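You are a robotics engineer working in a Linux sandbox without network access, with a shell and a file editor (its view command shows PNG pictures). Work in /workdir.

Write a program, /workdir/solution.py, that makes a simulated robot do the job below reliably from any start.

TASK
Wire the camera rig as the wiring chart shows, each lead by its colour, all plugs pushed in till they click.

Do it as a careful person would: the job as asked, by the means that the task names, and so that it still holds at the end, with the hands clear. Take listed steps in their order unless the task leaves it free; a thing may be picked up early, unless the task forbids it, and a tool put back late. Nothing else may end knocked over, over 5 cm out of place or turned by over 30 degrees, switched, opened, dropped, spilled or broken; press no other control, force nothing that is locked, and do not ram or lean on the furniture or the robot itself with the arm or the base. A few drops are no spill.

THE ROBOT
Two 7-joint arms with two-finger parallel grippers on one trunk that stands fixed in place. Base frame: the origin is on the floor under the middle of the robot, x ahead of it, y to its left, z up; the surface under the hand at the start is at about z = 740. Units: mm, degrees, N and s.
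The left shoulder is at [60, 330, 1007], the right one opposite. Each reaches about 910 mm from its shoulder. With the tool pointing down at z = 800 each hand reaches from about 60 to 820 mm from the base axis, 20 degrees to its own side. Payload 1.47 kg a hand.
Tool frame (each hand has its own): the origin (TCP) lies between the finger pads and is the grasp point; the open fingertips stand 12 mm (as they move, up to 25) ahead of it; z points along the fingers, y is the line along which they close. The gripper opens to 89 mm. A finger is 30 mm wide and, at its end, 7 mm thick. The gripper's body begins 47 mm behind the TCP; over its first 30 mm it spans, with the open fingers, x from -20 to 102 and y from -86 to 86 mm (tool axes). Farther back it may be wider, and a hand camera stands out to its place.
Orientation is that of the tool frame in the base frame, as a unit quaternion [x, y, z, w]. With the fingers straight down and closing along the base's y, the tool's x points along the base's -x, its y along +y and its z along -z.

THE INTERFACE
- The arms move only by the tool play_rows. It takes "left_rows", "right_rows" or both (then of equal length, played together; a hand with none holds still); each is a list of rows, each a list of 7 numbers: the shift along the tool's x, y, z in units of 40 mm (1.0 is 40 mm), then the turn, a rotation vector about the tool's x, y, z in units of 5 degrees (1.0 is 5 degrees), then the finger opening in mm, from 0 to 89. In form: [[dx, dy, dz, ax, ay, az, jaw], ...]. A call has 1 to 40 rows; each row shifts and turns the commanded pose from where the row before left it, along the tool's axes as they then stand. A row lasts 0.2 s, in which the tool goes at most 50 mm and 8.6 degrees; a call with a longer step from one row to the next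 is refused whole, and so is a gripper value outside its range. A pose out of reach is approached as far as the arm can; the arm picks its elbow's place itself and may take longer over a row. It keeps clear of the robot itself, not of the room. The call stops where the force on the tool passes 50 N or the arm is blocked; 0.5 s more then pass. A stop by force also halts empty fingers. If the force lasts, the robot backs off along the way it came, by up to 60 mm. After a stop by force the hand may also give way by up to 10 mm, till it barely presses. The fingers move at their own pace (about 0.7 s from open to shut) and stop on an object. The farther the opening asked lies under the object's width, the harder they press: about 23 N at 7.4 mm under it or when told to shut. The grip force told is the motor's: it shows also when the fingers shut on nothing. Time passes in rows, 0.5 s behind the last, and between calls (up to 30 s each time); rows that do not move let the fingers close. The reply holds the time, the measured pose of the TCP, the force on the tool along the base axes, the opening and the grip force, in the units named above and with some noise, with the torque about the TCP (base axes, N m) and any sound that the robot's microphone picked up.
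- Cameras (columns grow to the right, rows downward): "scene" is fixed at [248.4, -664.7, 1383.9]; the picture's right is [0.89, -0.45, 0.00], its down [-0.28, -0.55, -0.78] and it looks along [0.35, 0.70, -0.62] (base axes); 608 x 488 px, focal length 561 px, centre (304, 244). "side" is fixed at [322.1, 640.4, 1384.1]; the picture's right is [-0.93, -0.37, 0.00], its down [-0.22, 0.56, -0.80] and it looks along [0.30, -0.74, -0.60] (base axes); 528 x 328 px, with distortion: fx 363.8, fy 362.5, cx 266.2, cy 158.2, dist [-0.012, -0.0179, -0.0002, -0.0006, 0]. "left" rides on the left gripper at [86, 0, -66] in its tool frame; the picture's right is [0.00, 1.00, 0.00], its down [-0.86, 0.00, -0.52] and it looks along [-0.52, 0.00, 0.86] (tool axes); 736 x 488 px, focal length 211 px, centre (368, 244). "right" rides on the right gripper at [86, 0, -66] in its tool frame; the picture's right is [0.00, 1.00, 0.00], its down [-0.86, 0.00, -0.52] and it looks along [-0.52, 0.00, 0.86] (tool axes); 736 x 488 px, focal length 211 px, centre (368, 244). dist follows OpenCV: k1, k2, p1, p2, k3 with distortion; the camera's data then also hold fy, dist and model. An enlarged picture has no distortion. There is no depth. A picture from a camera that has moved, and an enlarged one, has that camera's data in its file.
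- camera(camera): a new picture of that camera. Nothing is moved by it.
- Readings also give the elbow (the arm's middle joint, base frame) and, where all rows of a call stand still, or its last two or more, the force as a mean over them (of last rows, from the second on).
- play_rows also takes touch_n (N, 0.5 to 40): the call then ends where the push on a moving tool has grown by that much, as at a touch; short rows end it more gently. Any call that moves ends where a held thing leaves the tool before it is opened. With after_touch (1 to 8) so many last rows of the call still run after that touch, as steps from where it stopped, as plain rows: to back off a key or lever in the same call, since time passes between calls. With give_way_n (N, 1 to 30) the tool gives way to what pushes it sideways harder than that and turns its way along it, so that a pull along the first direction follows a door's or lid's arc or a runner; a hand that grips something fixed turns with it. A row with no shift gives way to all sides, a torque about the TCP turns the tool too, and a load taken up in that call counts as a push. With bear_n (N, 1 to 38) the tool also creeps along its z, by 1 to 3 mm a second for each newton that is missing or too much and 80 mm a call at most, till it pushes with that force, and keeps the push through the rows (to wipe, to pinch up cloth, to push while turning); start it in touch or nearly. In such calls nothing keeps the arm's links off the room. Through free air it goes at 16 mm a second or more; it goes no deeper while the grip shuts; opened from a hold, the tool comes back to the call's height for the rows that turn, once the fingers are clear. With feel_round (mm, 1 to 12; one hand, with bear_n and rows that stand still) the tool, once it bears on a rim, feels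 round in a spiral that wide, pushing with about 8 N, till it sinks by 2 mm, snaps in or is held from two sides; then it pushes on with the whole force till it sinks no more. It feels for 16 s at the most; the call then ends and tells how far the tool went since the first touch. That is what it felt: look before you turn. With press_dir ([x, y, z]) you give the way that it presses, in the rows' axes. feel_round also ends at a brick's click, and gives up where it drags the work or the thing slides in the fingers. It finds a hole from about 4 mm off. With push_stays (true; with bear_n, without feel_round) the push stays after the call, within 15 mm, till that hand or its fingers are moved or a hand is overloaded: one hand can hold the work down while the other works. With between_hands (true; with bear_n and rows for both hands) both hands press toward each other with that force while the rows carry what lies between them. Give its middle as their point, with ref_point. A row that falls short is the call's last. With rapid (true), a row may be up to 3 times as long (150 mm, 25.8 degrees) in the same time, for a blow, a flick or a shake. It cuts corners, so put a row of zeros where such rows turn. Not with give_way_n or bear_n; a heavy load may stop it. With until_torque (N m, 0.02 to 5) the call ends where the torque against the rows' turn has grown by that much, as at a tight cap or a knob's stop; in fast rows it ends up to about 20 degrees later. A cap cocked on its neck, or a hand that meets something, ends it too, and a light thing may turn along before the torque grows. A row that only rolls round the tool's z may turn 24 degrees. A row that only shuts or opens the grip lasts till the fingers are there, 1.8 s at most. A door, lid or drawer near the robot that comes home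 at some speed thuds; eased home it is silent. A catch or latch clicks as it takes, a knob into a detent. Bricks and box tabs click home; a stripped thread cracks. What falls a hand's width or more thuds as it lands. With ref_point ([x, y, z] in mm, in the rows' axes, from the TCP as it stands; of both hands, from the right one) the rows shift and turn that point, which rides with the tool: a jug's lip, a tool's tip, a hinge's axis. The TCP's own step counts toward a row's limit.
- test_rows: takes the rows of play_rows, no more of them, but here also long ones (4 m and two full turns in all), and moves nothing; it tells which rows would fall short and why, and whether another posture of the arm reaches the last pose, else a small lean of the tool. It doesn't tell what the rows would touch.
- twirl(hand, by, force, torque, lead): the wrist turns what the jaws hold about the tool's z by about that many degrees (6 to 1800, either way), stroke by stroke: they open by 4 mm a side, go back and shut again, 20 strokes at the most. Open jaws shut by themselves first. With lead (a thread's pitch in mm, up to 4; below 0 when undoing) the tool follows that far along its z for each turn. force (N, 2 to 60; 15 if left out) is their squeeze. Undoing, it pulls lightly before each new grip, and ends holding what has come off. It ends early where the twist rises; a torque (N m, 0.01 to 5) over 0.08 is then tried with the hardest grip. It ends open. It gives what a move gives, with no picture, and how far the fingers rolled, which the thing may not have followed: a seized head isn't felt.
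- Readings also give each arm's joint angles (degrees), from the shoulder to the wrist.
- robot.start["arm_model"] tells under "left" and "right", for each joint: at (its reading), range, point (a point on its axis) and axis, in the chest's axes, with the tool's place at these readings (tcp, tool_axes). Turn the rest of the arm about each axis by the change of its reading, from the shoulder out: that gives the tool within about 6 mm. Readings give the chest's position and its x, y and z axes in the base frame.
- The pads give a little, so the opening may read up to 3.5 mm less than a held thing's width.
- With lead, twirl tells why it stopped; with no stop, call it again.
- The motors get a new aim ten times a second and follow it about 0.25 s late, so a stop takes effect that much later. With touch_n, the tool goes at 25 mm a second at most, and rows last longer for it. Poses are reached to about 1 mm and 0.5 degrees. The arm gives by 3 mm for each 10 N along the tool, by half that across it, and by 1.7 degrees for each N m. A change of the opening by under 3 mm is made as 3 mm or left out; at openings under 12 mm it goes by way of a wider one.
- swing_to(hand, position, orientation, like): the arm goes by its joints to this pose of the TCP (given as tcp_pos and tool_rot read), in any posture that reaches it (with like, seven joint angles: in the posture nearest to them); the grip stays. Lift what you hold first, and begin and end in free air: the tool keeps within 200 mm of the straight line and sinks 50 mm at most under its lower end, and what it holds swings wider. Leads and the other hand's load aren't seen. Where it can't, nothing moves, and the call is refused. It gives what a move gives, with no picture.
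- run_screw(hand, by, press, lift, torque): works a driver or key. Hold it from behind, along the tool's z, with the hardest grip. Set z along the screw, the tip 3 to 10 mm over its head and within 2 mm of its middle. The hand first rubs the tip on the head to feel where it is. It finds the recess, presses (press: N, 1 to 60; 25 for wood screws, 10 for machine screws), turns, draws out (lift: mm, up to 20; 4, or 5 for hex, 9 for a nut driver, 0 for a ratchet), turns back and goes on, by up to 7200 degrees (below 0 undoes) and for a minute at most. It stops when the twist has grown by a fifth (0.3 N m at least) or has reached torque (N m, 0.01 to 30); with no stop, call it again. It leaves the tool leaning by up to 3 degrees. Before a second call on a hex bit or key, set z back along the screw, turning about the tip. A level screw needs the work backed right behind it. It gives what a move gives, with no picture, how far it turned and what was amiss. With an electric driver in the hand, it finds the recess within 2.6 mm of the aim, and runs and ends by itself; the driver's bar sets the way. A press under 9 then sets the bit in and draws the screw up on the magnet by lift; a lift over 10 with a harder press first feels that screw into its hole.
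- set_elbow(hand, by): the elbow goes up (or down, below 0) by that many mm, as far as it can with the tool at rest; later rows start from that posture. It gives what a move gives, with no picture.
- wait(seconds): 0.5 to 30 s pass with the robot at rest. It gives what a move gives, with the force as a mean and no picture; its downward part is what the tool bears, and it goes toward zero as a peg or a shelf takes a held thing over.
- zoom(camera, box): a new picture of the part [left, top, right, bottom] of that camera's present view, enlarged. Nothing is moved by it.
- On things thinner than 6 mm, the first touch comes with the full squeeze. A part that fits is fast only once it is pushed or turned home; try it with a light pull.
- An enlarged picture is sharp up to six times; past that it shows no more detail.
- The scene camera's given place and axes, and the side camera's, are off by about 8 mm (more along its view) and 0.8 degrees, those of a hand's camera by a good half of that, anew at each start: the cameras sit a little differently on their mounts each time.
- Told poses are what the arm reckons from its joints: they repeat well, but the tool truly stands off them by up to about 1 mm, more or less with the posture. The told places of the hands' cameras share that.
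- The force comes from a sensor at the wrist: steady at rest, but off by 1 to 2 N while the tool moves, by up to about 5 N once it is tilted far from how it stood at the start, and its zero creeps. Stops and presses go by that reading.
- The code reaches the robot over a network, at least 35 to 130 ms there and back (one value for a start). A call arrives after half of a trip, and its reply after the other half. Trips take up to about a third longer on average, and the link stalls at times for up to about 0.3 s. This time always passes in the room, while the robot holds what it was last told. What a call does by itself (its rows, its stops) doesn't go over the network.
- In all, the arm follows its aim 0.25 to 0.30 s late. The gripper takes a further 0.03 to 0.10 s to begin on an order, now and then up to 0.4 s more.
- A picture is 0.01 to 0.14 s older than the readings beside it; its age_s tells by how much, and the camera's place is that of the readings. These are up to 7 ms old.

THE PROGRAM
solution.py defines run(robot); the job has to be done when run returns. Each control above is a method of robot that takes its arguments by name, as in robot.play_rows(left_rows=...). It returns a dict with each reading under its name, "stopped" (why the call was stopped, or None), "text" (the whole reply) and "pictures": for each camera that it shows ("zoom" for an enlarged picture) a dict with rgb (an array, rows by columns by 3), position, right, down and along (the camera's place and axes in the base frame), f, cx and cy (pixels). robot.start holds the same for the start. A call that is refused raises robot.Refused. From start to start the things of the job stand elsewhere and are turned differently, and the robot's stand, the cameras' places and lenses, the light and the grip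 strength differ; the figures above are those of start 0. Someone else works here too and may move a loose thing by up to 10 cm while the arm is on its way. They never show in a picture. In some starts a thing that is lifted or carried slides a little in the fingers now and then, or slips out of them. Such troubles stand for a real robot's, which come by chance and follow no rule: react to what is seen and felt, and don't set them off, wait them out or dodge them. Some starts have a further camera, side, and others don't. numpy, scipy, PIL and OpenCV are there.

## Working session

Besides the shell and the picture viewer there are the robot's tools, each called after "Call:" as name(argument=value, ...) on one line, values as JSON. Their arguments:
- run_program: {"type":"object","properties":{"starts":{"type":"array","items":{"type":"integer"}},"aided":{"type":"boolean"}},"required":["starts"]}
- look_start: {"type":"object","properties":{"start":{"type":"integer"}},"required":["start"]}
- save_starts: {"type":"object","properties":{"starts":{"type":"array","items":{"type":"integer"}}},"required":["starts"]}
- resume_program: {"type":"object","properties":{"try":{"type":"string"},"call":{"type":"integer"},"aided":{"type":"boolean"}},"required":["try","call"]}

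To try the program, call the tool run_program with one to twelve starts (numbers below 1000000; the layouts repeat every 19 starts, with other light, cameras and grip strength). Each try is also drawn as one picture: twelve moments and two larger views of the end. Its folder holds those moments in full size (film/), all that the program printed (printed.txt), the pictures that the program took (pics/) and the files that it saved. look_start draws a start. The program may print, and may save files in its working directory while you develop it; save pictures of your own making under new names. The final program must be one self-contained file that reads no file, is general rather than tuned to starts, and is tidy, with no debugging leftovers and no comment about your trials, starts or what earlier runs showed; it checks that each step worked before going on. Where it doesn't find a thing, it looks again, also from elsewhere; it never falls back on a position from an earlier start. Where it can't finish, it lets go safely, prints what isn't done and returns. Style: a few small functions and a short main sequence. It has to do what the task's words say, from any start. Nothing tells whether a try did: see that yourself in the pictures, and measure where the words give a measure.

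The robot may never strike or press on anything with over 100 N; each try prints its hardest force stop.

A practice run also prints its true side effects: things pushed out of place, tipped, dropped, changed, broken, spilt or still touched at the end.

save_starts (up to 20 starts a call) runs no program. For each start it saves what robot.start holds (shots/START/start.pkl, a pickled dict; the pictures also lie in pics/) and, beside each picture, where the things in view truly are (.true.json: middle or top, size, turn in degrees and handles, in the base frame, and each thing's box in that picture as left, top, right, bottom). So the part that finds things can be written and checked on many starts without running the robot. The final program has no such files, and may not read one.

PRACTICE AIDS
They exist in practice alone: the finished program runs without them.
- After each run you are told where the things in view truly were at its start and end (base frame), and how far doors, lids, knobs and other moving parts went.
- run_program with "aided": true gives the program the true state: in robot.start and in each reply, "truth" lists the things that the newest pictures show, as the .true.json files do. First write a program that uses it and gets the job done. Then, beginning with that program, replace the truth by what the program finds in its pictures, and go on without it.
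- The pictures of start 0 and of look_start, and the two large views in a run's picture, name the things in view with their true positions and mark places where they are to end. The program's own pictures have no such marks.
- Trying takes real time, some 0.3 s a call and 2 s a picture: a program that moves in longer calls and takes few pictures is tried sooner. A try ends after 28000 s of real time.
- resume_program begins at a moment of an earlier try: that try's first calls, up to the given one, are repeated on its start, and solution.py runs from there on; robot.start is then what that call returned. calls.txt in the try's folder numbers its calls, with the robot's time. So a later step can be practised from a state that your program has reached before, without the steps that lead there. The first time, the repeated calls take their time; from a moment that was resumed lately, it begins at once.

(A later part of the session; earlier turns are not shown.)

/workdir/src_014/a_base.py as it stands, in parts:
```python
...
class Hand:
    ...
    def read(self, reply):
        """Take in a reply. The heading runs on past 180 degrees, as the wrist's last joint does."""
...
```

```bash
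cd /workdir && ls runs | tail -30; cat dev/seg.sh; cat dev/show.py; python dev/brief.py 'runs/014_start60' | sed -E 's/SHORT[0-9]+/S/g; s/(S )+/S+ /g' | cut -c1-3000
```

```text
012_start18
012_start22
012_start23
012_start24
012_start25
012_start27
013_start38
013_start39
013_start41
013_start42
013_start43
013_start44
013_start45
013_start46
013_start51
013_start53
013_start54
013_start55
014_start57
014_start58
014_start59
014_start60
014_start61
014_start62
014_start63
014_start64
014_start65
014_start71
014_start72
014_start74
#!/bin/sh
# seg.sh dir from to : log lines between call numbers
awk -v a=$2 -v b=$3 '{n=-1; if (match($0,/^c[0-9]+/)) n=substr($0,2,RLENGTH-1)+0; else if (match($0,/call [0-9]+/)) n=substr($0,RSTART+5,RLENGTH-5)+0; if (n>=a && n<=b) print}' runs/$1/log.txt | cut -c1-${4:-230} | sed 's/  */ /g'
# show.py run v1 v2 ... : montage of saved views -> v/m.png
import sys,pickle,cv2,numpy as np
run=sys.argv[1]; ims=[]
for a in sys.argv[2:]:
    if '_' in a: run=a; continue
    d=pickle.load(open(f'/workdir/runs/{run}/v{int(a):03d}.pkl','rb')); im=cv2.imdecode(d['png'],1)[:,:,::-1]
    im=cv2.resize(np.ascontiguousarray(im),(600,398),interpolation=cv2.INTER_AREA); cv2.putText(im,f'{run[4:]} v{a}',(5,20),0,0.6,(0,0,255),2); ims.append(im)
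c=min(3,len(ims)); W=np.zeros((398*((len(ims)+c-1)//c),600*c,3),np.uint8)
for k,i in enumerate(ims): W[k//c*398:k//c*398+398,k%c*600:k%c*600+600]=i
cv2.imwrite('/workdir/v/m.png',W)
start60 S+ |O59 pull |O80 pull |B104 pull |B125 pull |G149 pull |G171 pull |y197 OK |y230 OK |g262 OK |g297 OK |b330 |b352 |b374 pull |b395 |b417 unseen |b424 unseen pull |b446 OK |b479 NOLATCH pull |o502 OK |o535 OK chk:None |b595 NOLATCH pull |b617 NOLATCH pull |b639 NOLATCH pull |b662 NOLATCH pull |b684 NOLATCH pull |b702 NOLATCH pull |b720 NOLATCH pull |b738 NOLATCH pull chk:None |b783 NOLATCH pull S+ slip S+ |b805 NOLATCH pull |b827 NOLATCH pull |b850 |b857 |b864 NOLATCH pull |b882 NOLATCH pull |b902 NOLATCH pull chk:None
```

```bash
cd /workdir && ls runs/014_start60 | head -20; ls runs/014_start60/*.png; grep -n "^c[0-9]* ==\|pull free\|crowding" runs/014_start60/log.txt | cut -c1-260 | head -80
```

```text
calls.txt
film
film.png
log.txt
pics
printed.txt
solution.py
v001.pkl
v002.pkl
v003.pkl
v004.pkl
v005.pkl
v006.pkl
v007.pkl
v008.pkl
v009.pkl
v010.pkl
v011.pkl
v012.pkl
v013.pkl
runs/014_start60/film.png
23:c59 == ORANGE None [511.  119.  746.3 -90.    0.    0. ] left
26:c63 pull free ((0, 0), (1, 8), (2, 19), (3, 27), (4, 36), (5, 41), (6, 50), (7, 57), (8, 64), (9, 72), (10, 80), (11, 88), (12, 96), (13, 104), (14, 112)) 0 [509.4 115.3 765.  -95.4   0.    0. ] 0.00 [-167.5    3.8    0.     0.     0.     0. ] 0
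31:c80 == ORANGE None [558.4 113.2 746.3 -80.    0.    0. ] left
34:c84 pull free ((0, 0), (1, 8), (2, 19), (3, 28), (4, 36), (5, 40), (6, 48), (7, 56), (8, 64), (9, 72), (10, 80), (11, 88), (12, 96), (13, 104), (14, 113)) 0 [559.1 108.6 765.  -80.1   0.    0. ] 0.00 [-163.1   -5.3    0.     0.     0.     0. ] 0
41:c104 == BLUE None [531.1  41.8 746.3 100.    0.    0. ] left
44:c108 pull free ((0, 0), (1, 8), (2, 16), (3, 24), (4, 33), (5, 40), (6, 48), (7, 56), (8, 64), (9, 72), (10, 80), (11, 88)) 0 [523.4  44.4 765.  108.4   0.    0. ] 0.00 [-186.6   -0.5    0.    -2.7    0.     0. ] 0
49:c125 == BLUE None [570.7  57.7 746.3 110.    0.    0. ] left
52:c129 pull free ((0, 0), (1, 8), (2, 16), (3, 24), (4, 33), (5, 40), (6, 103), (7, 474), (8, 840)) 0 [563.8  58.2 765.  114.1   0.    0. ] 0.00 [-181.2    8.8    0.     0.     0.     0. ] 0
59:c149 == GREEN None [588.4 -21.2 746.3  80.    0.    0. ] right
62:c154 pull free ((0, 0), (1, 8), (2, 16), (3, 24), (4, 33), (5, 40), (6, 48), (7, 56), (8, 88), (9, 96), (10, 104), (11, 115), (12, 218), (13, 361)) 0 [587.6 -16.2 765.   83.5   0.    0. ] 0.00 [-121.   45.    0.   -0.    0.    0.] 0
67:c171 == GREEN None [641.5 -18.  746.3  90.    0.    0. ] right
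70:c175 pull free ((0, 18), (1, 35), (2, 43), (3, 60), (4, 69), (5, 76), (6, 84), (7, 91), (8, 99), (9, 99), (10, 104), (11, 112), (12, 112), (13, 120), (14, 128)) 0 [635.1 -12.8 766.7 100.2   0.   -6. ] 0.00 [-119.2  -54.6   -1.7    0.     0.     6. ] 0
77:c197 == yellow (CAMERA A, SYNC) [ 661.6  107.2  746.3 -100.     0.     0. ] left
80:c201 crowding 0.00 0.00 0.00 True
97:c230 == yellow (TRIGGER, OUT 2) [601.3 238.3 746.3 -70.    0.    0. ] left
100:c234 crowding 0.00 0.00 0.00 True
117:c262 == green (SWITCH, LAN 1) [516.7 -68.3 746.3 110.    0.    0. ] left
120:c266 crowding 0.00 0.00 0.00 True
137:c297 == green (CAMERA A, DATA) [464.2  24.7 746.3 110.    0.    0. ] left
140:c301 crowding 0.00 0.00 0.00 True
157:c330 == blue (CAMERA B, DATA) [365.8 125.8 746.3 160.    0.    0. ] right
160:c334 crowding 3.18 78.64 45.75 True
168:c352 == blue (CAMERA B, DATA) [364.3 125.8 746.3 160.    0.    0. ] right
171:c356 crowding 2.63 69.27 40.35 True
179:c374 == blue (SWITCH, LAN 3) [311.3  68.5 746.3 140.    0.    0. ] right
182:c378 crowding 0.00 0.00 0.00 True
183:c378 pull free ((0, 0), (1, 8), (2, 16), (3, 24), (4, 33), (5, 40), (6, 48), (7, 56), (8, 64), (9, 72), (10, 80), (11, 88), (12, 96), (13, 104), (14, 112)) 0 [310.9  65.  765.  145.    0.    0. ] 0.00 [ -9.7 -45.8   0.   -0.    0.    0. ] 0
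188:c395 == blue (CAMERA B, DATA) [361.3 131.8 746.3 160.    0.    0. ] right
191:c399 crowding 1.53 54.47 32.82 True
199:c417 == blue (SWITCH, LAN 3) [503.8  88.6 746.3 -10.    0.    0. ] right
204:c424 == blue (SWITCH, LAN 3) [505.3  87.1 746.3 -10.    0.    0. ] right
207:c428 crowding 79.49 54.55 0.00 True
208:c428 pull free ((0, 163), (1, 288), (2, 438), (3, 421), (4, 121)) 0 [470.1  98.4 765.  150.4   0.    0. ] 4.80 [53.6 18.6  0.   0.   0.   0. ] 0
214:c446 == blue (CAMERA B, DATA) [426.8 170.5 746.3 140.    0.    0. ] right
217:c450 crowding 1.12 169.78 26.78 True
235:c479 == blue (SWITCH, LAN 3) [ 377.8  -48.8  746.3 -160.     0.     0. ] right
238:c483 crowding 0.00 0.00 0.00 False
239:c483 pull free ((4, 32), (5, 40), (6, 48), (7, 56), (8, 64), (9, 72), (10, 80), (11, 88), (12, 96), (13, 104), (14, 112)) 4 [424.  -42.6 770.2 200.4   0.  -24. ] 0.00 [-31.6  67.9   0.6  -0.    0.   64. ] 1
244:c502 == orange (TRIGGER, OUT 3) [ 400.6  111.7  746.3 -100.     0.     0. ] left
247:c506 crowding 1.06 0.00 0.00 True
264:c535 == orange (CAMERA B, SYNC) [ 333.7  115.3  746.3 -110.     0.     0. ] right
267:c539 crowding 0.17 0.00 0.00 True
300:c595 == blue (SWITCH, LAN 3) [ 357.5    1.   746.3 -180.     0.     0. ] right
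303:c599 crowding 0.00 0.00 0.00 False
304:c599 pull free ((4, 32), (5, 40), (6, 48), (7, 56), (8, 94), (9, 102), (10, 115), (11, 226), (12, 392), (13, 510)) 4 [404.1  -7.3 770.2 183.8   0.  -24. ] 0.00 [ 19.4 -12.6   0.6  -1.4   0.   64. ] 1
309:c617 == blue (SWITCH, LAN 3) [ 383.8  -50.3  746.3 -160.     0.     0. ] right
312:c621 crowding 0.00 0.00 0.00 False
313:c621 pull free ((4, 34), (5, 40), (6, 88), (7, 195), (8, 310), (9, 377), (10, 409), (11, 405)) 4 [428.7 -44.1 770.2 204.7   0.  -24. ] 0.00 [-39.1  72.3   0.6   0.    0.   64. ] 1
318:c639 == blue (SWITCH, LAN 3) [ 353.     8.5  746.3 -180.     0.     0. ] right
321:c643 crowding 0.00 0.00 0.00 False
322:c643 pull free ((4, 33), (5, 40), (6, 48), (7, 56), (8, 64), (9, 72), (10, 80), (11, 88), (12, 172), (13, 298)) 5 [412.6  -0.8 770.2 185.5   0.  -24. ] 0.00 [22.  -6.9  0.6  0.   0.  64. ] 1
327:c662 == blue (SWITCH, LAN 3) [ 379.3  -36.8  746.3 -160.     0.     0. ] right
330:c666 crowding 0.00 0.00 0.00 False
331:c666 pull free ((4, 33), (5, 40), (6, 50), (7, 92), (8, 162), (9, 292), (10, 381), (11, 419), (12, 451)) 5 [430.6  -5.9 770.2 199.9   0.   24. ] 0.00 [ 12.4 -86.3   0.6  -0.    0.  -64. ] -1
336:c684 == blue (SWITCH, LAN 3) [ 392.3  -87.5  746.3 -140.     0.     0. ] right
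339:c688 crowding 0.00 0.00 0.00 False
340:c688 pull free ((4, 34), (5, 103), (6, 203), (7, 296), (8, 288), (9, 264)) 5 [ 430.1  -40.6  770.2 -140.9    0.    24. ] 0.00 [ 37.6 -76.5   0.6   0.    0.  -64. ] -1
345:c702 == blue (SWITCH, LAN 3) [ 393.8  -84.5  746.3 -140.     0.     0. ] right
348:c706 crowding 0.00 0.00 0.00 False
349:c706 pull free ((4, 36), (5, 103), (6, 208), (7, 291), (8, 278)) 6 [ 439.5  -32.7  770.2 -143.4    0.    24. ] 0.00 [  6.   16.8   0.6   0.    0.  -64. ] -1
354:c720 == blue (SWITCH, LAN 3) [ 390.9  -78.   746.3 -150.     0.     0. ] right
357:c724 crowding 0.00 0.00 0.00 False
358:c724 pull free ((4, 36), (5, 80), (6, 178), (7, 286), (8, 298), (9, 278)) 6 [ 438.7  -31.9  770.2 -144.7    0.    24. ] 0.00 [ -0.8  14.5   0.6   0.    0.  -64. ] -1
363:c738 == blue (SWITCH, LAN 3) [ 387.9  -76.5  746.3 -150.     0.     0. ] right
366:c742 crowding 0.00 0.00 0.00 False
367:c742 pull free ((4, 32), (5, 77), (6, 224), (7, 363), (8, 380), (9, 300)) 6 [453.3 -49.6 770.2 208.6   0.  -24. ] 0.00 [-41.1  69.6   0.6   5.1   0.   64. ] 1
389:c783 == blue (SWITCH, LAN 3) [ 389.3  -80.   746.3 -140.     0.     0. ] right
392:c787 crowding 0.00 0.00 0.00 False
393:c787 pull free ((4, 34), (5, 66), (6, 161), (7, 286), (8, 323), (9, 311)) 4 [ 431.8  -60.7  770.2 -146.1    0.   -24. ] 0.00 [-23.5  75.2   0.6   0.    0.   64. ] 1
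402:c805 == blue (SWITCH, LAN 3) [ 377.8  -27.8  746.3 -160.     0.     0. ] right
405:c809 crowding 0.00 0.00 0.00 False
406:c809 pull free ((4, 32), (5, 40), (6, 48), (7, 56), (8, 64), (9, 91), (10, 99), (11, 136), (12, 271), (13, 369), (14, 402)) 4 [422.7 -21.5 770.2 202.5   0.  -24. ] 0.00 [-39.4  71.7   0.6   0.    0.   64. ] 1
411:c827 == blue (SWITCH, LAN 3) [ 348.5   28.   746.3 -180.     0.     0. ] right
414:c831 crowding 0.00 0.00 0.00 False
415:c831 pull free ((4, 33), (5, 40), (6, 48), (7, 56), (8, 64), (9, 72), (10, 80), (11, 88), (12, 96), (13, 104), (14, 112)) 4 [393.4  19.1 770.2 180.2   0.  -24. ] 0.00 [ 15.5 -16.5   0.6   0.    0.   64. ] 1
420:c850 == blue (SWITCH, LAN 3) [ 657.4 -314.3  746.3  -80.     0.     0. ] right
424:c857 == blue (SWITCH, LAN 3) [ 662.8 -313.7  746.3  -70.     0.     0. ] right
428:c864 == blue (SWITCH, LAN 3) [ 365.2  -20.9  746.3 -170.     0.     0. ] right
431:c868 crowding 0.00 0.00 0.00 False
432:c868 pull free ((4, 33), (5, 40), (6, 48), (7, 56), (8, 66), (9, 105), (10, 118), (11, 188), (12, 326), (13, 470), (14, 519)) 5 [416.2   4.1 770.2 196.    0.   24. ] 0.00 [ 34.  -74.9   0.6  -5.6   0.  -64. ] -1
```

```bash
cd /workdir && sh dev/seg.sh 014_start60 325 500 200 | grep -v "pull free" | head -90
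```

```text
 [v051] left call 326 green plug [687.0, 307.0, 790.0] hd 0.0 tilt 90 local [ 80.4 0.2 -91.9]
c326 check (CAMERA A, DATA) [ 0.3 0.3 -0. 0.2 0. -0.2]
 [v052] right call 330 
c330 overview blue ((1.38, [314.3 64. 746.3 140. 0. 0. ]), (1.18, [365.8 125.8 746.3 160. 0. 0. ]), (0.66, [493.3 90.1 746.3 -10. 0. 0. ]), (0.65, [531. 64.1 746.3 120. 0. 
c330 == blue (CAMERA B, DATA) [365.8 125.8 746.3 160. 0. 0. ] right
 [v053] right call 334 orange plug [403.0, 126.0, 746.0] hd -95.0 tilt 90 local [ 65.7 -13.5 -111.8]
c334 inspect [363.4 123.8 746.1 161.6 5.9 -0.9] 0.93 (0.93, 0.92, 0.54)
c334 crowding 3.18 78.64 45.75 True
 [v054] right call 338 blue plug [375.0, 118.0, 748.0] hd 162.0 tilt 84 local [ 6.4 2. -105.5]
c338 pick [363.5 123.7 747. 161.5 5.7 -0.4] 0.71 [-0.2 0.1] 4.80
 call 342 t=619.8 right [381.9, 117.3, 778.2] F=[-0.3, 0.1, 1.0] heard=None stop= the force on the tool changed by as much as was asked; the commanded pose now lies on the row's lin
c343 touch 13.10 [-0.6 0.4 0.9]
c344 touch 13.10 [-0.6 0. 1. ]
 [v055] right call 352 
c352 overview blue ((1.30, [312.8 64. 746.3 140. 0. 0. ]), (1.25, [364.3 125.8 746.3 160. 0. 0. ]), (0.65, [497.8 90.1 746.3 -10. 0. 0. ]), (0.65, [540. 62.6 746.3 120. 0. 
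c352 == blue (CAMERA B, DATA) [364.3 125.8 746.3 160. 0. 0. ] right
 [v056] right call 356 orange plug [403.0, 126.0, 746.0] hd -95.0 tilt 90 local [ 63.1 -13.4 -112.5]
c356 inspect [363.3 122.7 746.7 163.6 3.3 -0.7] 0.93 (0.93, 0.93, 0.52)
c356 crowding 2.63 69.27 40.35 True
 [v057] right call 360 blue plug [375.0, 117.0, 748.0] hd 164.0 tilt 85 local [ 6.5 2.3 -104.4]
c360 pick [363.3 122.6 747.2 163.6 4. -0.2] 0.65 [-0.1 0. ] 4.80
 call 364 t=655.8 right [381.0, 117.5, 777.6] F=[-0.4, 0.4, 0.0] heard=None stop= the force on the tool changed by as much as was asked; the commanded pose now lies on the row's lin
c365 touch 12.20 [-0.5 0.2 0.6]
c366 touch 12.00 [-0.5 0.2 0.6]
 [v058] right call 374 
c374 overview blue ((1.32, [311.3 68.5 746.3 140. 0. 0. ]), (0.91, [362.4 134. 746.3 150. 0. 0. ]), (0.80, [350.2 121.9 746.3 170. 0. 0. ]), (0.70, [497.8 94.6 746.3 -10. 0. 
c374 == blue (SWITCH, LAN 3) [311.3 68.5 746.3 140. 0. 0. ] right
 [v059] right call 378 blue plug [323.0, 54.0, 746.0] hd 145.0 tilt 90 local [ 80.6 3.3 -112.7]
c378 inspect [314.1 62.7 747. 145. 1.9 -0.6] 0.92 (0.92, 0.76, 0.53)
c378 crowding 0.00 0.00 0.00 True
c383 touch 0.60 [-0.5 0.3 0.4]
c385 grip 0.60 [-0.3 0.7 0. ] 14.30
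 [v060] right call 395 
c395 overview blue ((1.23, [299.4 23. 746.3 150. 0. 0. ]), (0.92, [361.3 131.8 746.3 160. 0. 0. ]), (0.79, [348.7 121.9 746.3 170. 0. 0. ]), (0.66, [497.8 94.6 746.3 -10. 0. 
c395 == blue (CAMERA B, DATA) [361.3 131.8 746.3 160. 0. 0. ] right
 [v061] right call 399 orange plug [404.0, 126.0, 746.0] hd -95.0 tilt 90 local [ 58.4 -9.1 -111.6]
c399 inspect [363.2 122.5 747.2 164.3 3.9 -0.6] 0.95 (0.95, 0.95, 0.47)
c399 crowding 1.53 54.47 32.82 True
 [v062] right call 403 blue plug [375.0, 117.0, 748.0] hd 165.0 tilt 85 local [ 6.5 3. -105.8]
c403 pick [364.2 122. 743.5 164.8 13.8 -1.5] 0.74 [-0.1 -0.2] 4.80
 call 407 t=733.2 right [384.6, 116.5, 778.2] F=[-0.2, 0.2, 1.3] heard=None stop= the force on the tool changed by as much as was asked; the commanded pose now lies on the row's lin
c408 touch 13.10 [-0.1 0.1 0.7]
c409 touch 13.30 [-0.2 0.4 0.8]
 [v063] right call 417 
c417 overview blue ((0.65, [503.8 88.6 746.3 -10. 0. 0. ]))
c417 == blue (SWITCH, LAN 3) [503.8 88.6 746.3 -10. 0. 0. ] right
 [v064] right call 421 
c421 inspect [469.9 98.8 746. 150.1 -1.9 -6.2] 0.39 (0.39, 0.39, 0.42)
 [v065] right call 424 
c424 overview blue ((0.65, [505.3 87.1 746.3 -10. 0. 0. ]))
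c424 == blue (SWITCH, LAN 3) [505.3 87.1 746.3 -10. 0. 0. ] right
 [v066] right call 428 
c428 inspect [472.2 97.2 751.5 150.4 51.9 -5.2] 0.47 (0.38, 0.39, 0.47)
c428 crowding 79.49 54.55 0.00 True
c433 touch 4.60 [-0.7 0. 1.7]
c434 touch 4.80 [-0.7 0. 1.7]
c436 grip 5.20 [-0.5 0.5 -0.2] 2.40
 [v067] right call 446 
c446 overview blue ((1.26, [303.7 15.4 746.3 170. 0. 0. ]), (0.95, [426.8 170.5 746.3 140. 0. 0. ]), (0.66, [562.5 77.6 746.3 120. 0. 0. ]))
c446 == blue (CAMERA B, DATA) [426.8 170.5 746.3 140. 0. 0. ] right
 [v068] right call 450 blue plug [435.0, 157.0, 749.0] hd 148.0 tilt 89 local [ 84.4 5. -108.4]
c450 inspect [424.5 165.3 748.2 148. 1.3 -23.2] 0.87 (0.87, 0.81, 0.40)
c450 crowding 1.12 169.78 26.78 True
 [v069] right call 454 blue plug [435.0, 157.0, 749.0] hd 148.0 tilt 89 local [ 6.3 2. -104.8]
c454 pick [424.6 165.2 749.4 148. 0.9 -23.3] 0.70 [-0.1 -0.2] 4.80
c459 touch 5.00 [-0.7 0. 1.7]
c460 touch 4.90 [-1. 0. 2.]
c462 grip 5.30 [-0.4 0.3 0.2] 15.00
c462 held [ 19.2 -0. -24. -0. 0.1 0. ]
 [v070] right call 466 blue plug [661.0, -253.0, 816.0] hd 0.0 tilt 85 local [ 7.4 -0.9 -20.7]
c466 in hand [ 20.4 -0. -22.3 0. 5.4 0.4] 0.98
 call 469 t=858.2 right [673.1, -251.4, 810.0] F=[0.1, 0.5, -1.4] heard=None stop=: the force on the tool changed by as much as was asked; the commanded pose now lies on the row's li
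c469 in? 0 0 [-4.9 -0.7 -0.3 -0. 0.4 -0.2] [ 0.1 0.5 -1.4]
 call 470 t=861.4 right [678.1, -251.6, 810.2] F=[-1.2, 0.1, -0.9] heard=snap stop=: the force on the tool changed by as much as was asked; the commanded pose now lies on the row's li
c470 push 20 True [-22.2 -0.7 20.1] [-1.2 0.1 -0.9]
c470 DONE (CAMERA B, DATA)
 [v071] right call 476 blue plug [688.0, -253.0, 790.0] hd 0.0 tilt 90 local [ 78.7 -1.5 -93.5]
c476 check (CAMERA B, DATA) [ 0.5 -1.9 0. -0.3 -0. -0.7]
 [v072] right call 479 
c479 overview blue ((1.12, [ 377.8 -48.8 746.3 -160. 0. 0. ]), (0.70, [ 677.8 -297.2 746.3 -70. 0. 0. ]), (0.66, [698.2 5.2 746.3 -20. 0. 0. ]))
c479 == blue (SWITCH, LAN 3) [ 377.8 -48.8 746.3 -160. 0. 0. ] right
 [v073] right call 483 blue plug [391.0, -46.0, 746.0] hd 21.0 tilt 90 local [ 86.8 2.8 -111.8]
c483 inspect [ 379.2 -48.3 745.6 -159.6 1.9 1. ] 0.73 (0.73, 0.70, 0.47)
c483 crowding 0.00 0.00 0.00 False
c488 touch -1.60 [-0.5 0.4 0.4]
c490 grip -2.75 [-0.3 0.7 0.2] 8.20
```

```bash
cd /workdir && python dev/show.py 014_start60 52 53 63 67 72 73
```

```text
(no output)
```

View /workdir/v/m.png

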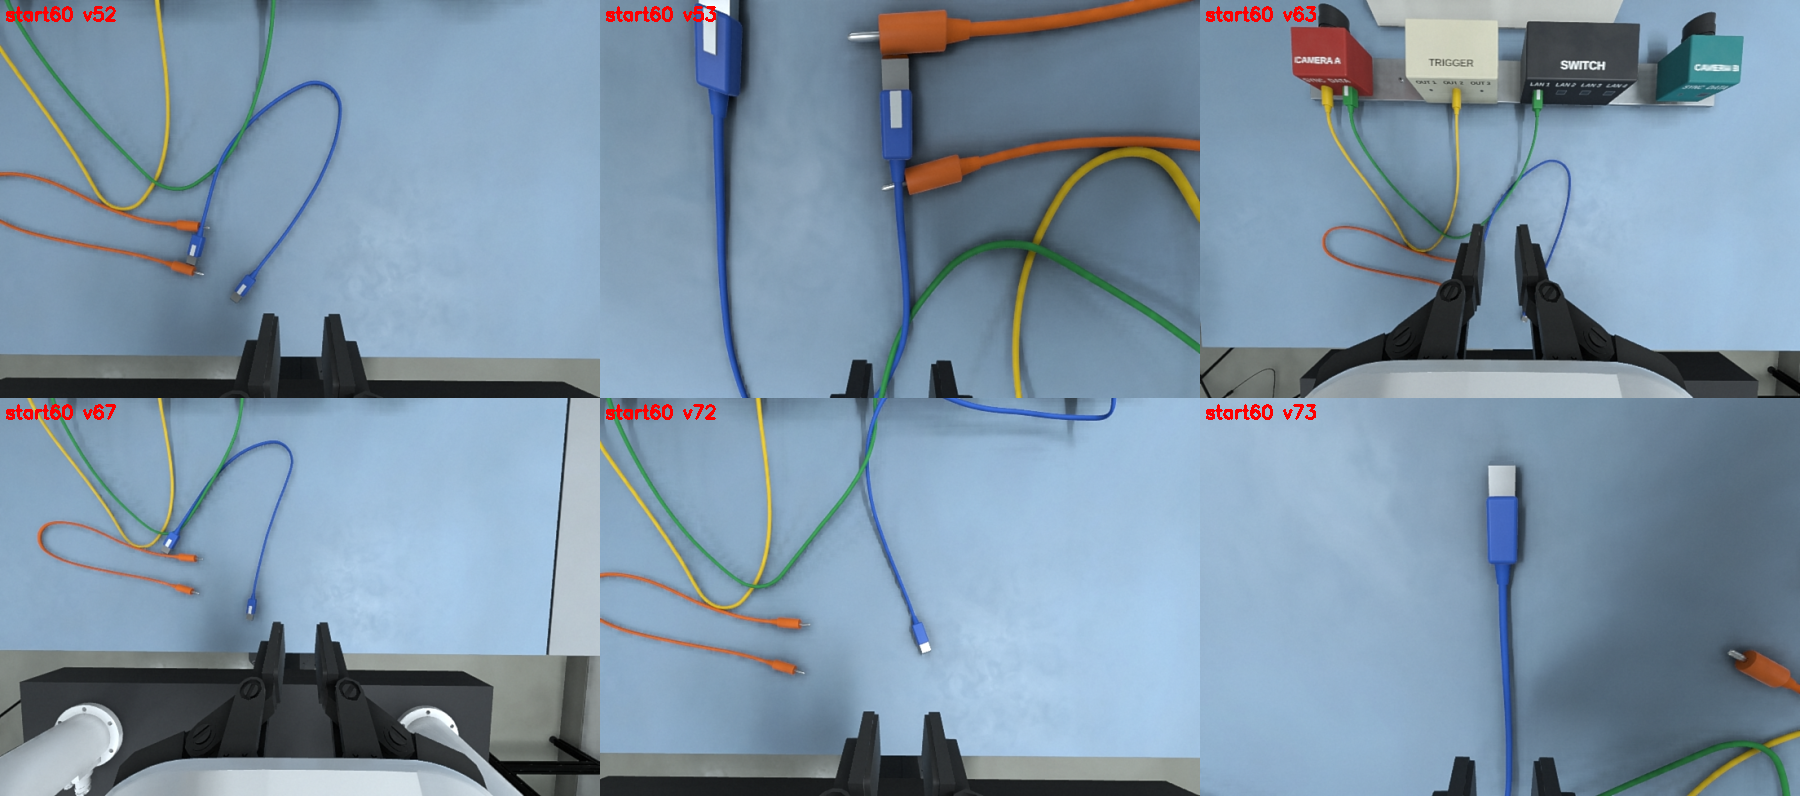

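```bash
cd /workdir && ls runs/014_start60/film; grep "\[v" runs/014_start60/log.txt | sed -n 88,135p | cut -c1-130
```

```text
00_0s.png
01_45s.png
02_95s.png
03_169s.png
04_268s.png
05_428s.png
06_591s.png
07_771s.png
08_960s.png
09_1191s.png
10_1465s.png
11_1774s.png
  [v088] left call 582 orange plug [688.0, 100.0, 790.0] hd 0.0 tilt 90 local [ 80.1  -0.9 -94. ]
  [v089] left call 585 yellow plug [688.0, 140.0, 790.0] hd 0.0 tilt 90 local [ 81.7   0.1 -92.6]
  [v090] left call 588 green plug [687.0, 307.0, 790.0] hd 0.0 tilt 90 local [ 79.9   0.9 -94. ]
  [v091] left call 591 yellow plug [688.0, 343.0, 790.0] hd 0.0 tilt 90 local [ 81.8   0.8 -92.6]
  [v092] right call 595 
  [v093] right call 599 blue plug [371.0, 0.0, 746.0] hd 4.0 tilt 90 local [  87.1    1.  -111.2]
  [v094] right call 617 
  [v095] right call 621 blue plug [395.0, -49.0, 747.0] hd 25.0 tilt 93 local [  87.4    2.5 -111.4]
  [v096] right call 639 
  [v097] right call 643 blue plug [368.0, 5.0, 747.0] hd 5.0 tilt 92 local [  83.4    3.  -110.9]
  [v098] right call 662 
  [v099] right call 666 blue plug [394.0, -33.0, 747.0] hd 18.0 tilt 90 local [  85.2    2.6 -111.7]
  [v100] right call 684 
  [v101] right call 688 blue plug [404.0, -78.0, 747.0] hd 38.0 tilt 93 local [  84.     0.4 -111.4]
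  [v102] right call 702 
  [v103] right call 706 blue plug [402.0, -76.0, 748.0] hd 36.0 tilt 95 local [  87.4   -2.  -110.1]
  [v104] right call 720 
  [v105] right call 724 blue plug [401.0, -74.0, 747.0] hd 34.0 tilt 93 local [  89.     1.  -110.9]
  [v106] right call 738 
  [v107] right call 742 blue plug [400.0, -72.0, 747.0] hd 33.0 tilt 93 local [  85.2    0.9 -111.1]
  [v108] right call 757 blue plug [688.0, -253.0, 790.0] hd 0.0 tilt 90 local [ 79.7  -2.1 -94.1]
  [v109] right call 760 orange plug [688.0, -217.0, 790.0] hd 0.0 tilt 90 local [ 77.7  -1.5 -94. ]
  [v110] right call 763 
  [v111] left call 767 green plug [687.0, 12.0, 790.0] hd 1.0 tilt 91 local [ 80.2  -0.8 -90.6]
  [v112] left call 770 orange plug [688.0, 100.0, 790.0] hd 0.0 tilt 90 local [ 80.7  -0.8 -93.5]
  [v113] left call 773 yellow plug [688.0, 140.0, 790.0] hd 0.0 tilt 90 local [ 81.8  -0.  -92.9]
  [v114] left call 776 green plug [687.0, 307.0, 790.0] hd 0.0 tilt 90 local [ 80.    1.4 -92.3]
  [v115] left call 779 yellow plug [688.0, 343.0, 790.0] hd 0.0 tilt 90 local [ 81.9   0.3 -93.6]
  [v116] right call 783 
  [v117] right call 787 blue plug [399.0, -70.0, 747.0] hd 34.0 tilt 92 local [  85.9   -1.4 -111.2]
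  [v118] right call 805 
  [v119] right call 809 blue plug [389.0, -26.0, 747.0] hd 23.0 tilt 91 local [  87.9    2.2 -111.6]
  [v120] right call 827 
  [v121] right call 831 blue plug [362.0, 27.0, 747.0] hd 0.0 tilt 92 local [  86.7    1.4 -111.2]
  [v122] right call 850 
  [v123] right call 854 
  [v124] right call 857 
  [v125] right call 861 
  [v126] right call 864 
  [v127] right call 868 blue plug [377.0, -21.0, 747.0] hd 15.0 tilt 92 local [  88.1    2.5 -111.1]
  [v128] right call 882 
  [v129] right call 886 blue plug [377.0, -18.0, 747.0] hd 14.0 tilt 92 local [  86.3    1.5 -110.5]
  [v130] right call 902 
  [v131] right call 906 blue plug [391.0, -63.0, 746.0] hd 29.0 tilt 90 local [  89.6    1.2 -111.2]
  [v132] right call 921 blue plug [688.0, -252.0, 790.0] hd 0.0 tilt 90 local [ 78.7   0.3 -94.8]
  [v133] right call 924 orange plug [688.0, -217.0, 790.0] hd 0.0 tilt 90 local [ 79.3  -2.5 -94.1]
  [v134] right call 927 
  [v135] left call 931 green plug [687.0, 12.0, 790.0] hd 1.0 tilt 91 local [ 79.6  -1.3 -91.9]
```

```bash
cd /workdir && python dev/show.py 014_start60 94 95 100 101 104 122; python -c "
import cv2,numpy as np
a=cv2.imread('v/m.png'); b=[cv2.resize(cv2.imread(f'runs/014_start60/film/{n}'),(600,482)) for n in ('08_960s.png','09_1191s.png','10_1465s.png')]
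cv2.imwrite('v/m.png',np.vstack([a,np.hstack(b)]))"
```

```text
(no output)
```

View /workdir/v/m.png

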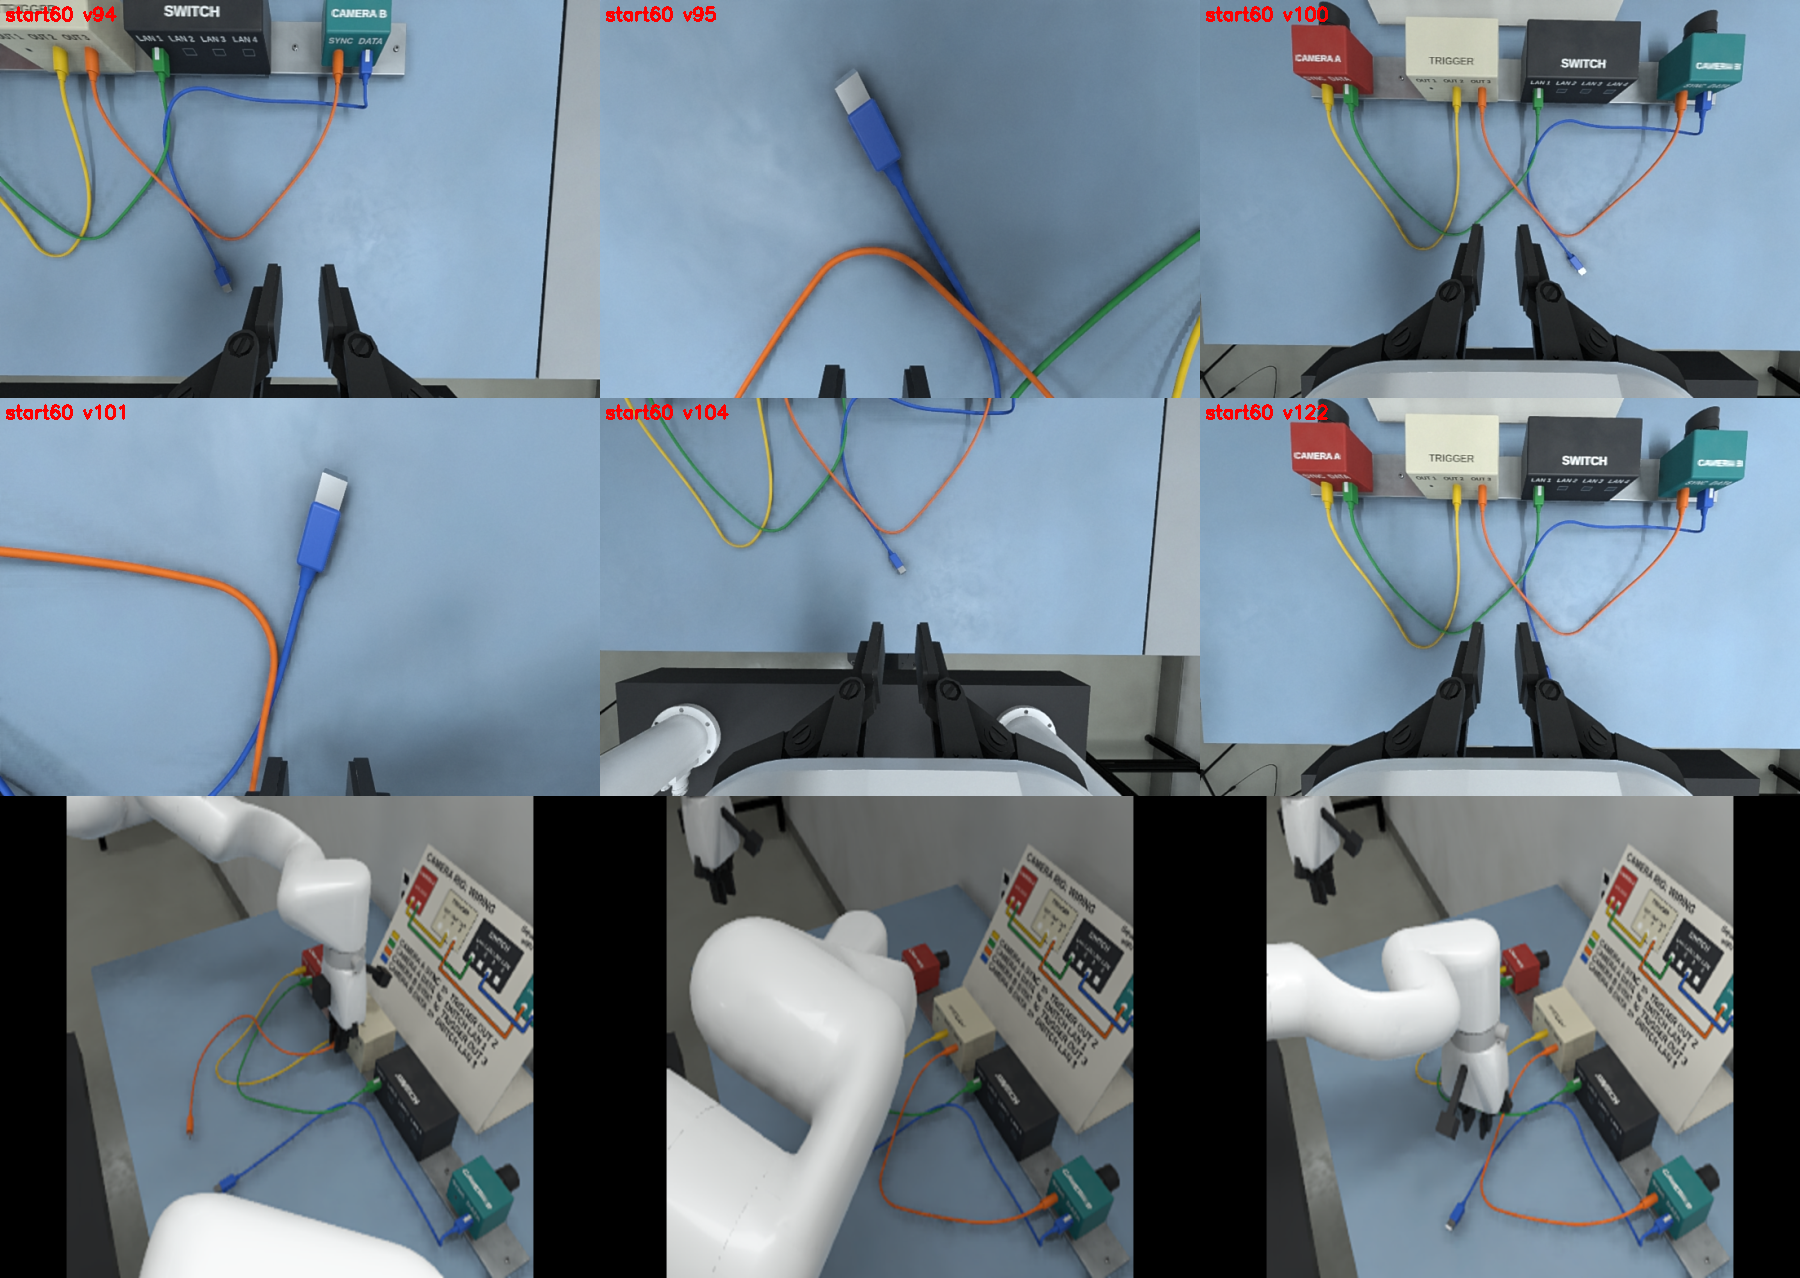

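```bash
cd /workdir && cat > dev/stat_crowd.py <<'EOF'
import glob,re,sys
rows=[]
for f in sorted(sum([glob.glob(f'/workdir/runs/{p}/log.txt') for p in sys.argv[1:]],[])):
    L=open(f).read().split('\n'); 
    nol=0
    for i,l in enumerate(L):
        m=re.match(r'c(\d+) crowding (\S+) (\S+) (\S+) (\S+)',l)
        if not m: continue
        if m[5]=='False': nol+=1
        seg=[]
        for k in L[i+1:]:
            if ' overview ' in k or ' == ' in k: break
            seg.append(k)
        s='\n'.join(seg)
        res='DONE' if 'DONE' in s else 'held' if ' held ' in s else 'pull' if 'pull free' in s else 'miss'
        t=re.findall(r'touch (\S+)',s)
        rows.append((float(m[4]),float(m[2]),float(m[3]),res,f.split('/')[-2],m[1],t[-1:] ))
    if nol: print(f.split('/')[-2],'NOLATCH',nol)
print(len(rows))
for r in sorted(rows):
    if r[0]>8 and r[3]!='pull' or r[3]=='miss': print(r)
EOF
python dev/stat_crowd.py '010_*' '011_*' '012_*' '013_*' '014_*'
```

```text
012_start16 NOLATCH 1
014_start60 NOLATCH 15
599
(0.0, 0.0, 0.0, 'miss', '012_start15', '100', [])
(0.0, 0.0, 0.0, 'miss', '012_start15', '113', [])
(0.0, 0.0, 0.0, 'miss', '012_start15', '137', [])
(0.0, 0.0, 0.0, 'miss', '012_start15', '151', [])
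(0.0, 0.0, 0.0, 'miss', '012_start15', '62', [])
(0.0, 0.0, 0.0, 'miss', '012_start15', '76', [])
(0.0, 0.0, 0.0, 'miss', '012_start16', '1085', [])
(0.0, 0.0, 0.0, 'miss', '012_start16', '1159', [])
(0.0, 0.0, 0.0, 'miss', '012_start16', '1191', [])
(0.0, 0.0, 0.0, 'miss', '012_start16', '1209', [])
(0.0, 0.0, 0.0, 'miss', '012_start16', '1241', [])
(0.0, 0.0, 0.0, 'miss', '012_start16', '1259', [])
(0.0, 0.0, 0.0, 'miss', '012_start16', '1322', [])
(0.0, 0.0, 0.0, 'miss', '012_start16', '1338', [])
(0.0, 0.0, 0.0, 'miss', '012_start16', '1367', [])
(0.0, 0.0, 0.0, 'miss', '012_start16', '1383', [])
(0.0, 0.0, 0.0, 'miss', '012_start16', '223', [])
(0.0, 0.0, 0.0, 'miss', '012_start16', '243', [])
(0.0, 0.0, 0.0, 'miss', '012_start16', '292', [])
(0.0, 0.0, 0.0, 'miss', '012_start16', '310', [])
(0.0, 0.0, 0.0, 'miss', '012_start16', '342', [])
(0.0, 0.0, 0.0, 'miss', '012_start16', '360', [])
(0.0, 0.0, 0.0, 'miss', '012_start16', '392', [])
(0.0, 0.0, 0.0, 'miss', '012_start16', '410', [])
(0.0, 0.0, 0.0, 'miss', '012_start16', '491', [])
(0.0, 0.0, 0.0, 'miss', '012_start16', '520', [])
(0.0, 0.0, 0.0, 'miss', '012_start16', '536', [])
(0.0, 0.0, 0.0, 'miss', '012_start16', '741', [])
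(0.0, 0.0, 0.0, 'miss', '012_start16', '759', [])
(0.0, 0.0, 0.0, 'miss', '012_start16', '791', [])
(0.0, 0.0, 0.0, 'miss', '012_start16', '809', [])
(0.0, 0.0, 0.0, 'miss', '012_start16', '841', [])
(0.0, 0.0, 0.0, 'miss', '012_start16', '874', [])
(0.0, 0.0, 0.0, 'miss', '012_start16', '890', [])
(0.0, 0.0, 0.0, 'miss', '012_start16', '935', [])
(0.0, 0.0, 0.0, 'miss', '012_start16', '964', [])
(0.0, 0.0, 0.0, 'miss', '012_start22', '148', [])
(0.0, 0.0, 0.0, 'miss', '012_start22', '161', [])
(0.0, 0.0, 0.0, 'miss', '012_start22', '189', [])
(0.0, 0.0, 0.0, 'miss', '012_start22', '205', [])
(0.0, 0.0, 0.0, 'miss', '012_start22', '228', [])
(0.0, 0.0, 0.0, 'miss', '012_start22', '243', [])
(0.0, 0.0, 0.0, 'miss', '012_start22', '448', [])
(0.0, 0.0, 0.0, 'miss', '012_start22', '462', [])
(0.0, 0.0, 0.0, 'miss', '012_start22', '487', [])
(0.0, 0.0, 0.0, 'miss', '012_start22', '501', [])
(0.0, 0.0, 0.0, 'miss', '012_start22', '526', [])
(0.0, 0.0, 0.0, 'miss', '012_start22', '63', [])
(0.0, 0.0, 0.0, 'miss', '012_start22', '683', [])
(0.0, 0.0, 0.0, 'miss', '012_start22', '715', [])
(0.0, 0.0, 0.0, 'miss', '012_start22', '733', [])
(0.0, 0.0, 0.0, 'miss', '012_start22', '765', [])
(0.0, 0.0, 0.0, 'miss', '012_start22', '783', [])
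(0.0, 0.0, 0.0, 'miss', '012_start23', '168', [])
(0.0, 0.0, 0.0, 'miss', '012_start23', '182', [])
(0.0, 0.0, 0.0, 'miss', '012_start23', '207', [])
(0.0, 0.0, 0.0, 'miss', '012_start23', '221', [])
(0.0, 0.0, 0.0, 'miss', '012_start23', '246', [])
(0.0, 0.0, 0.0, 'miss', '012_start23', '260', [])
(0.0, 0.0, 0.0, 'miss', '012_start23', '416', [])
(0.0, 0.0, 0.0, 'miss', '012_start23', '586', [])
(0.0, 0.0, 0.0, 'miss', '012_start23', '600', [])
(0.0, 0.0, 0.0, 'miss', '012_start23', '625', [])
(0.0, 0.0, 0.0, 'miss', '012_start23', '639', [])
(0.0, 0.0, 0.0, 'miss', '012_start23', '666', [])
(0.0, 0.0, 0.0, 'miss', '012_start23', '745', [])
(0.0, 0.0, 0.0, 'miss', '012_start23', '915', [])
(0.0, 0.0, 0.0, 'miss', '012_start23', '943', [])
(0.0, 0.0, 0.0, 'miss', '012_start23', '957', [])
(0.0, 0.0, 0.0, 'miss', '012_start23', '983', [])
(0.0, 0.0, 0.0, 'miss', '012_start23', '997', [])
(0.0, 0.0, 0.0, 'miss', '012_start27', '104', [])
(0.0, 0.0, 0.0, 'miss', '012_start27', '119', [])
(0.0, 0.0, 0.0, 'miss', '012_start27', '145', [])
(0.0, 0.0, 0.0, 'miss', '012_start27', '159', [])
(0.0, 0.0, 0.0, 'miss', '012_start27', '200', [])
(0.0, 0.0, 0.0, 'miss', '012_start27', '214', [])
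(0.0, 0.0, 0.0, 'miss', '012_start27', '586', [])
(0.0, 0.0, 0.0, 'miss', '012_start27', '609', [])
(0.0, 0.0, 0.0, 'miss', '012_start27', '62', [])
(0.0, 0.0, 0.0, 'miss', '012_start27', '623', [])
(0.0, 0.0, 0.0, 'miss', '012_start27', '654', [])
(0.0, 0.0, 0.0, 'miss', '012_start27', '672', [])
(0.0, 0.0, 0.0, 'miss', '012_start27', '730', [])
(0.0, 0.0, 0.0, 'miss', '012_start27', '77', [])
(0.0, 0.0, 0.0, 'miss', '012_start27', '812', [])
(0.0, 0.0, 0.0, 'miss', '012_start27', '824', [])
(0.0, 0.0, 0.0, 'miss', '012_start27', '845', [])
(0.0, 0.0, 0.0, 'miss', '014_start72', '364', [])
(0.0, 0.0, 0.0, 'miss', '014_start72', '375', [])
(0.0, 0.0, 0.0, 'miss', '014_start72', '407', [])
(0.0, 0.0, 0.0, 'miss', '014_start72', '424', [])
(0.0, 0.0, 0.01, 'miss', '012_start16', '581', [])
(0.0, 0.0, 0.01, 'miss', '012_start16', '673', [])
(0.0, 0.0, 0.02, 'miss', '012_start16', '1029', [])
(0.0, 0.0, 0.1, 'miss', '012_start16', '1009', [])
(0.0, 0.0, 0.1, 'miss', '012_start16', '1065', [])
(0.0, 0.0, 0.11, 'miss', '012_start16', '617', [])
(0.0, 0.0, 0.12, 'miss', '012_start16', '637', [])
(0.0, 0.0, 0.21, 'miss', '012_start15', '318', [])
(0.0, 0.0, 0.23, 'miss', '012_start16', '170', ['1.70'])
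(0.0, 0.0, 0.75, 'miss', '012_start16', '1141', [])
(0.0, 0.0, 1.13, 'miss', '012_start16', '281', [])
(0.0, 0.0, 1.44, 'miss', '012_start27', '278', [])
(0.0, 0.0, 1.84, 'miss', '012_start16', '693', [])
(0.0, 0.0, 5.2, 'miss', '012_start16', '1121', [])
(0.0, 0.0, 5.74, 'miss', '012_start27', '253', [])
(0.0, 0.0, 15.19, 'miss', '012_start23', '890', [])
(0.0, 0.0, 15.57, 'miss', '012_start23', '812', [])
(0.0, 0.0, 15.68, 'miss', '012_start23', '101', [])
(0.0, 0.0, 16.02, 'miss', '012_start27', '239', [])
(0.0, 0.0, 18.74, 'miss', '012_start23', '483', [])
(0.0, 0.01, 0.0, 'miss', '012_start23', '1048', [])
(0.0, 0.01, 0.0, 'miss', '012_start23', '1088', [])
(0.0, 0.01, 0.0, 'miss', '012_start23', '391', [])
(0.0, 0.01, 13.59, 'miss', '012_start23', '876', [])
(0.0, 0.01, 15.63, 'miss', '012_start23', '76', [])
(0.0, 0.01, 16.31, 'miss', '012_start23', '837', [])
(0.0, 0.01, 16.63, 'miss', '012_start23', '115', [])
(0.0, 0.01, 17.74, 'miss', '012_start23', '536', [])
(0.0, 0.01, 18.44, 'miss', '012_start23', '561', [])
(0.0, 0.01, 18.49, 'miss', '012_start23', '497', [])
(0.0, 0.02, 0.0, 'miss', '012_start16', '1293', [])
(0.0, 0.02, 0.0, 'miss', '012_start16', '446', [])
(0.0, 0.02, 0.0, 'miss', '012_start23', '351', [])
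(0.0, 0.02, 0.0, 'miss', '012_start23', '705', [])
(0.0, 0.02, 0.0, 'miss', '012_start23', '770', [])
(0.0, 0.02, 14.51, 'miss', '012_start23', '851', [])
(0.0, 0.02, 15.87, 'miss', '012_start23', '140', [])
(0.0, 0.02, 17.06, 'miss', '012_start23', '522', [])
(0.0, 0.03, 0.0, 'miss', '012_start23', '731', [])
(0.0, 0.03, 15.58, 'miss', '012_start23', '154', [])
(0.0, 0.04, 0.0, 'miss', '012_start23', '1102', [])
(0.0, 0.05, 0.0, 'miss', '012_start23', '377', [])
(0.0, 0.05, 17.66, 'miss', '012_start23', '62', [])
(0.0, 0.06, 0.0, 'miss', '012_start23', '430', [])
(0.0, 0.06, 0.0, 'miss', '012_start23', '691', [])
(0.0, 0.07, 0.0, 'miss', '012_start16', '475', [])
(0.0, 0.08, 0.0, 'miss', '012_start23', '1062', [])
(0.0, 0.09, 0.0, 'miss', '012_start16', '430', [])
(0.0, 0.14, 0.0, 'miss', '012_start23', '337', [])
(0.0, 0.15, 0.0, 'miss', '012_start16', '919', [])
(0.0, 0.15, 0.0, 'miss', '012_start23', '1022', [])
(0.0, 6.45, 14.06, 'miss', '012_start22', '625', [])
(11.97, 0.0, 149.22, 'DONE', '012_start27', '444', ['4.31'])
(15.31, 0.01, 203.53, 'DONE', '012_start18', '119', ['5.10'])
(18.65, 0.0, 138.68, 'DONE', '012_start18', '187', ['2.19'])
(19.23, 0.01, 25.5, 'miss', '013_start41', '224', [])
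(21.64, 3.58, 159.59, 'held', '012_start18', '85', ['5.00'])
(22.12, 0.01, 154.75, 'held', '014_start62', '396', ['4.50'])
(22.52, 0.0, 186.55, 'held', '012_start15', '502', ['4.60'])
(26.78, 1.12, 169.78, 'DONE', '014_start60', '450', ['4.90'])
(28.47, 0.0, 142.54, 'held', '012_start25', '144', ['3.17'])
(32.82, 1.53, 54.47, 'miss', '014_start60', '399', ['13.30'])
(35.53, 0.0, 196.05, 'held', '013_start44', '148', ['5.30'])
(40.35, 2.63, 69.27, 'miss', '014_start60', '356', ['12.00'])
(45.75, 3.18, 78.64, 'miss', '014_start60', '334', ['13.10'])
(46.57, 0.0, 58.5, 'miss', '014_start63', '300', ['13.10'])
(48.18, 0.0, 195.35, 'DONE', '013_start43', '322', ['4.60'])
(50.11, 0.0, 156.66, 'DONE', '013_start38', '486', ['5.20'])
(51.91, 0.0, 65.2, 'miss', '014_start63', '324', ['13.20'])
(52.12, 0.0, 226.35, 'DONE', '013_start39', '323', ['3.27'])
(61.5, 0.0, 176.94, 'DONE', '013_start55', '356', ['3.50'])
```

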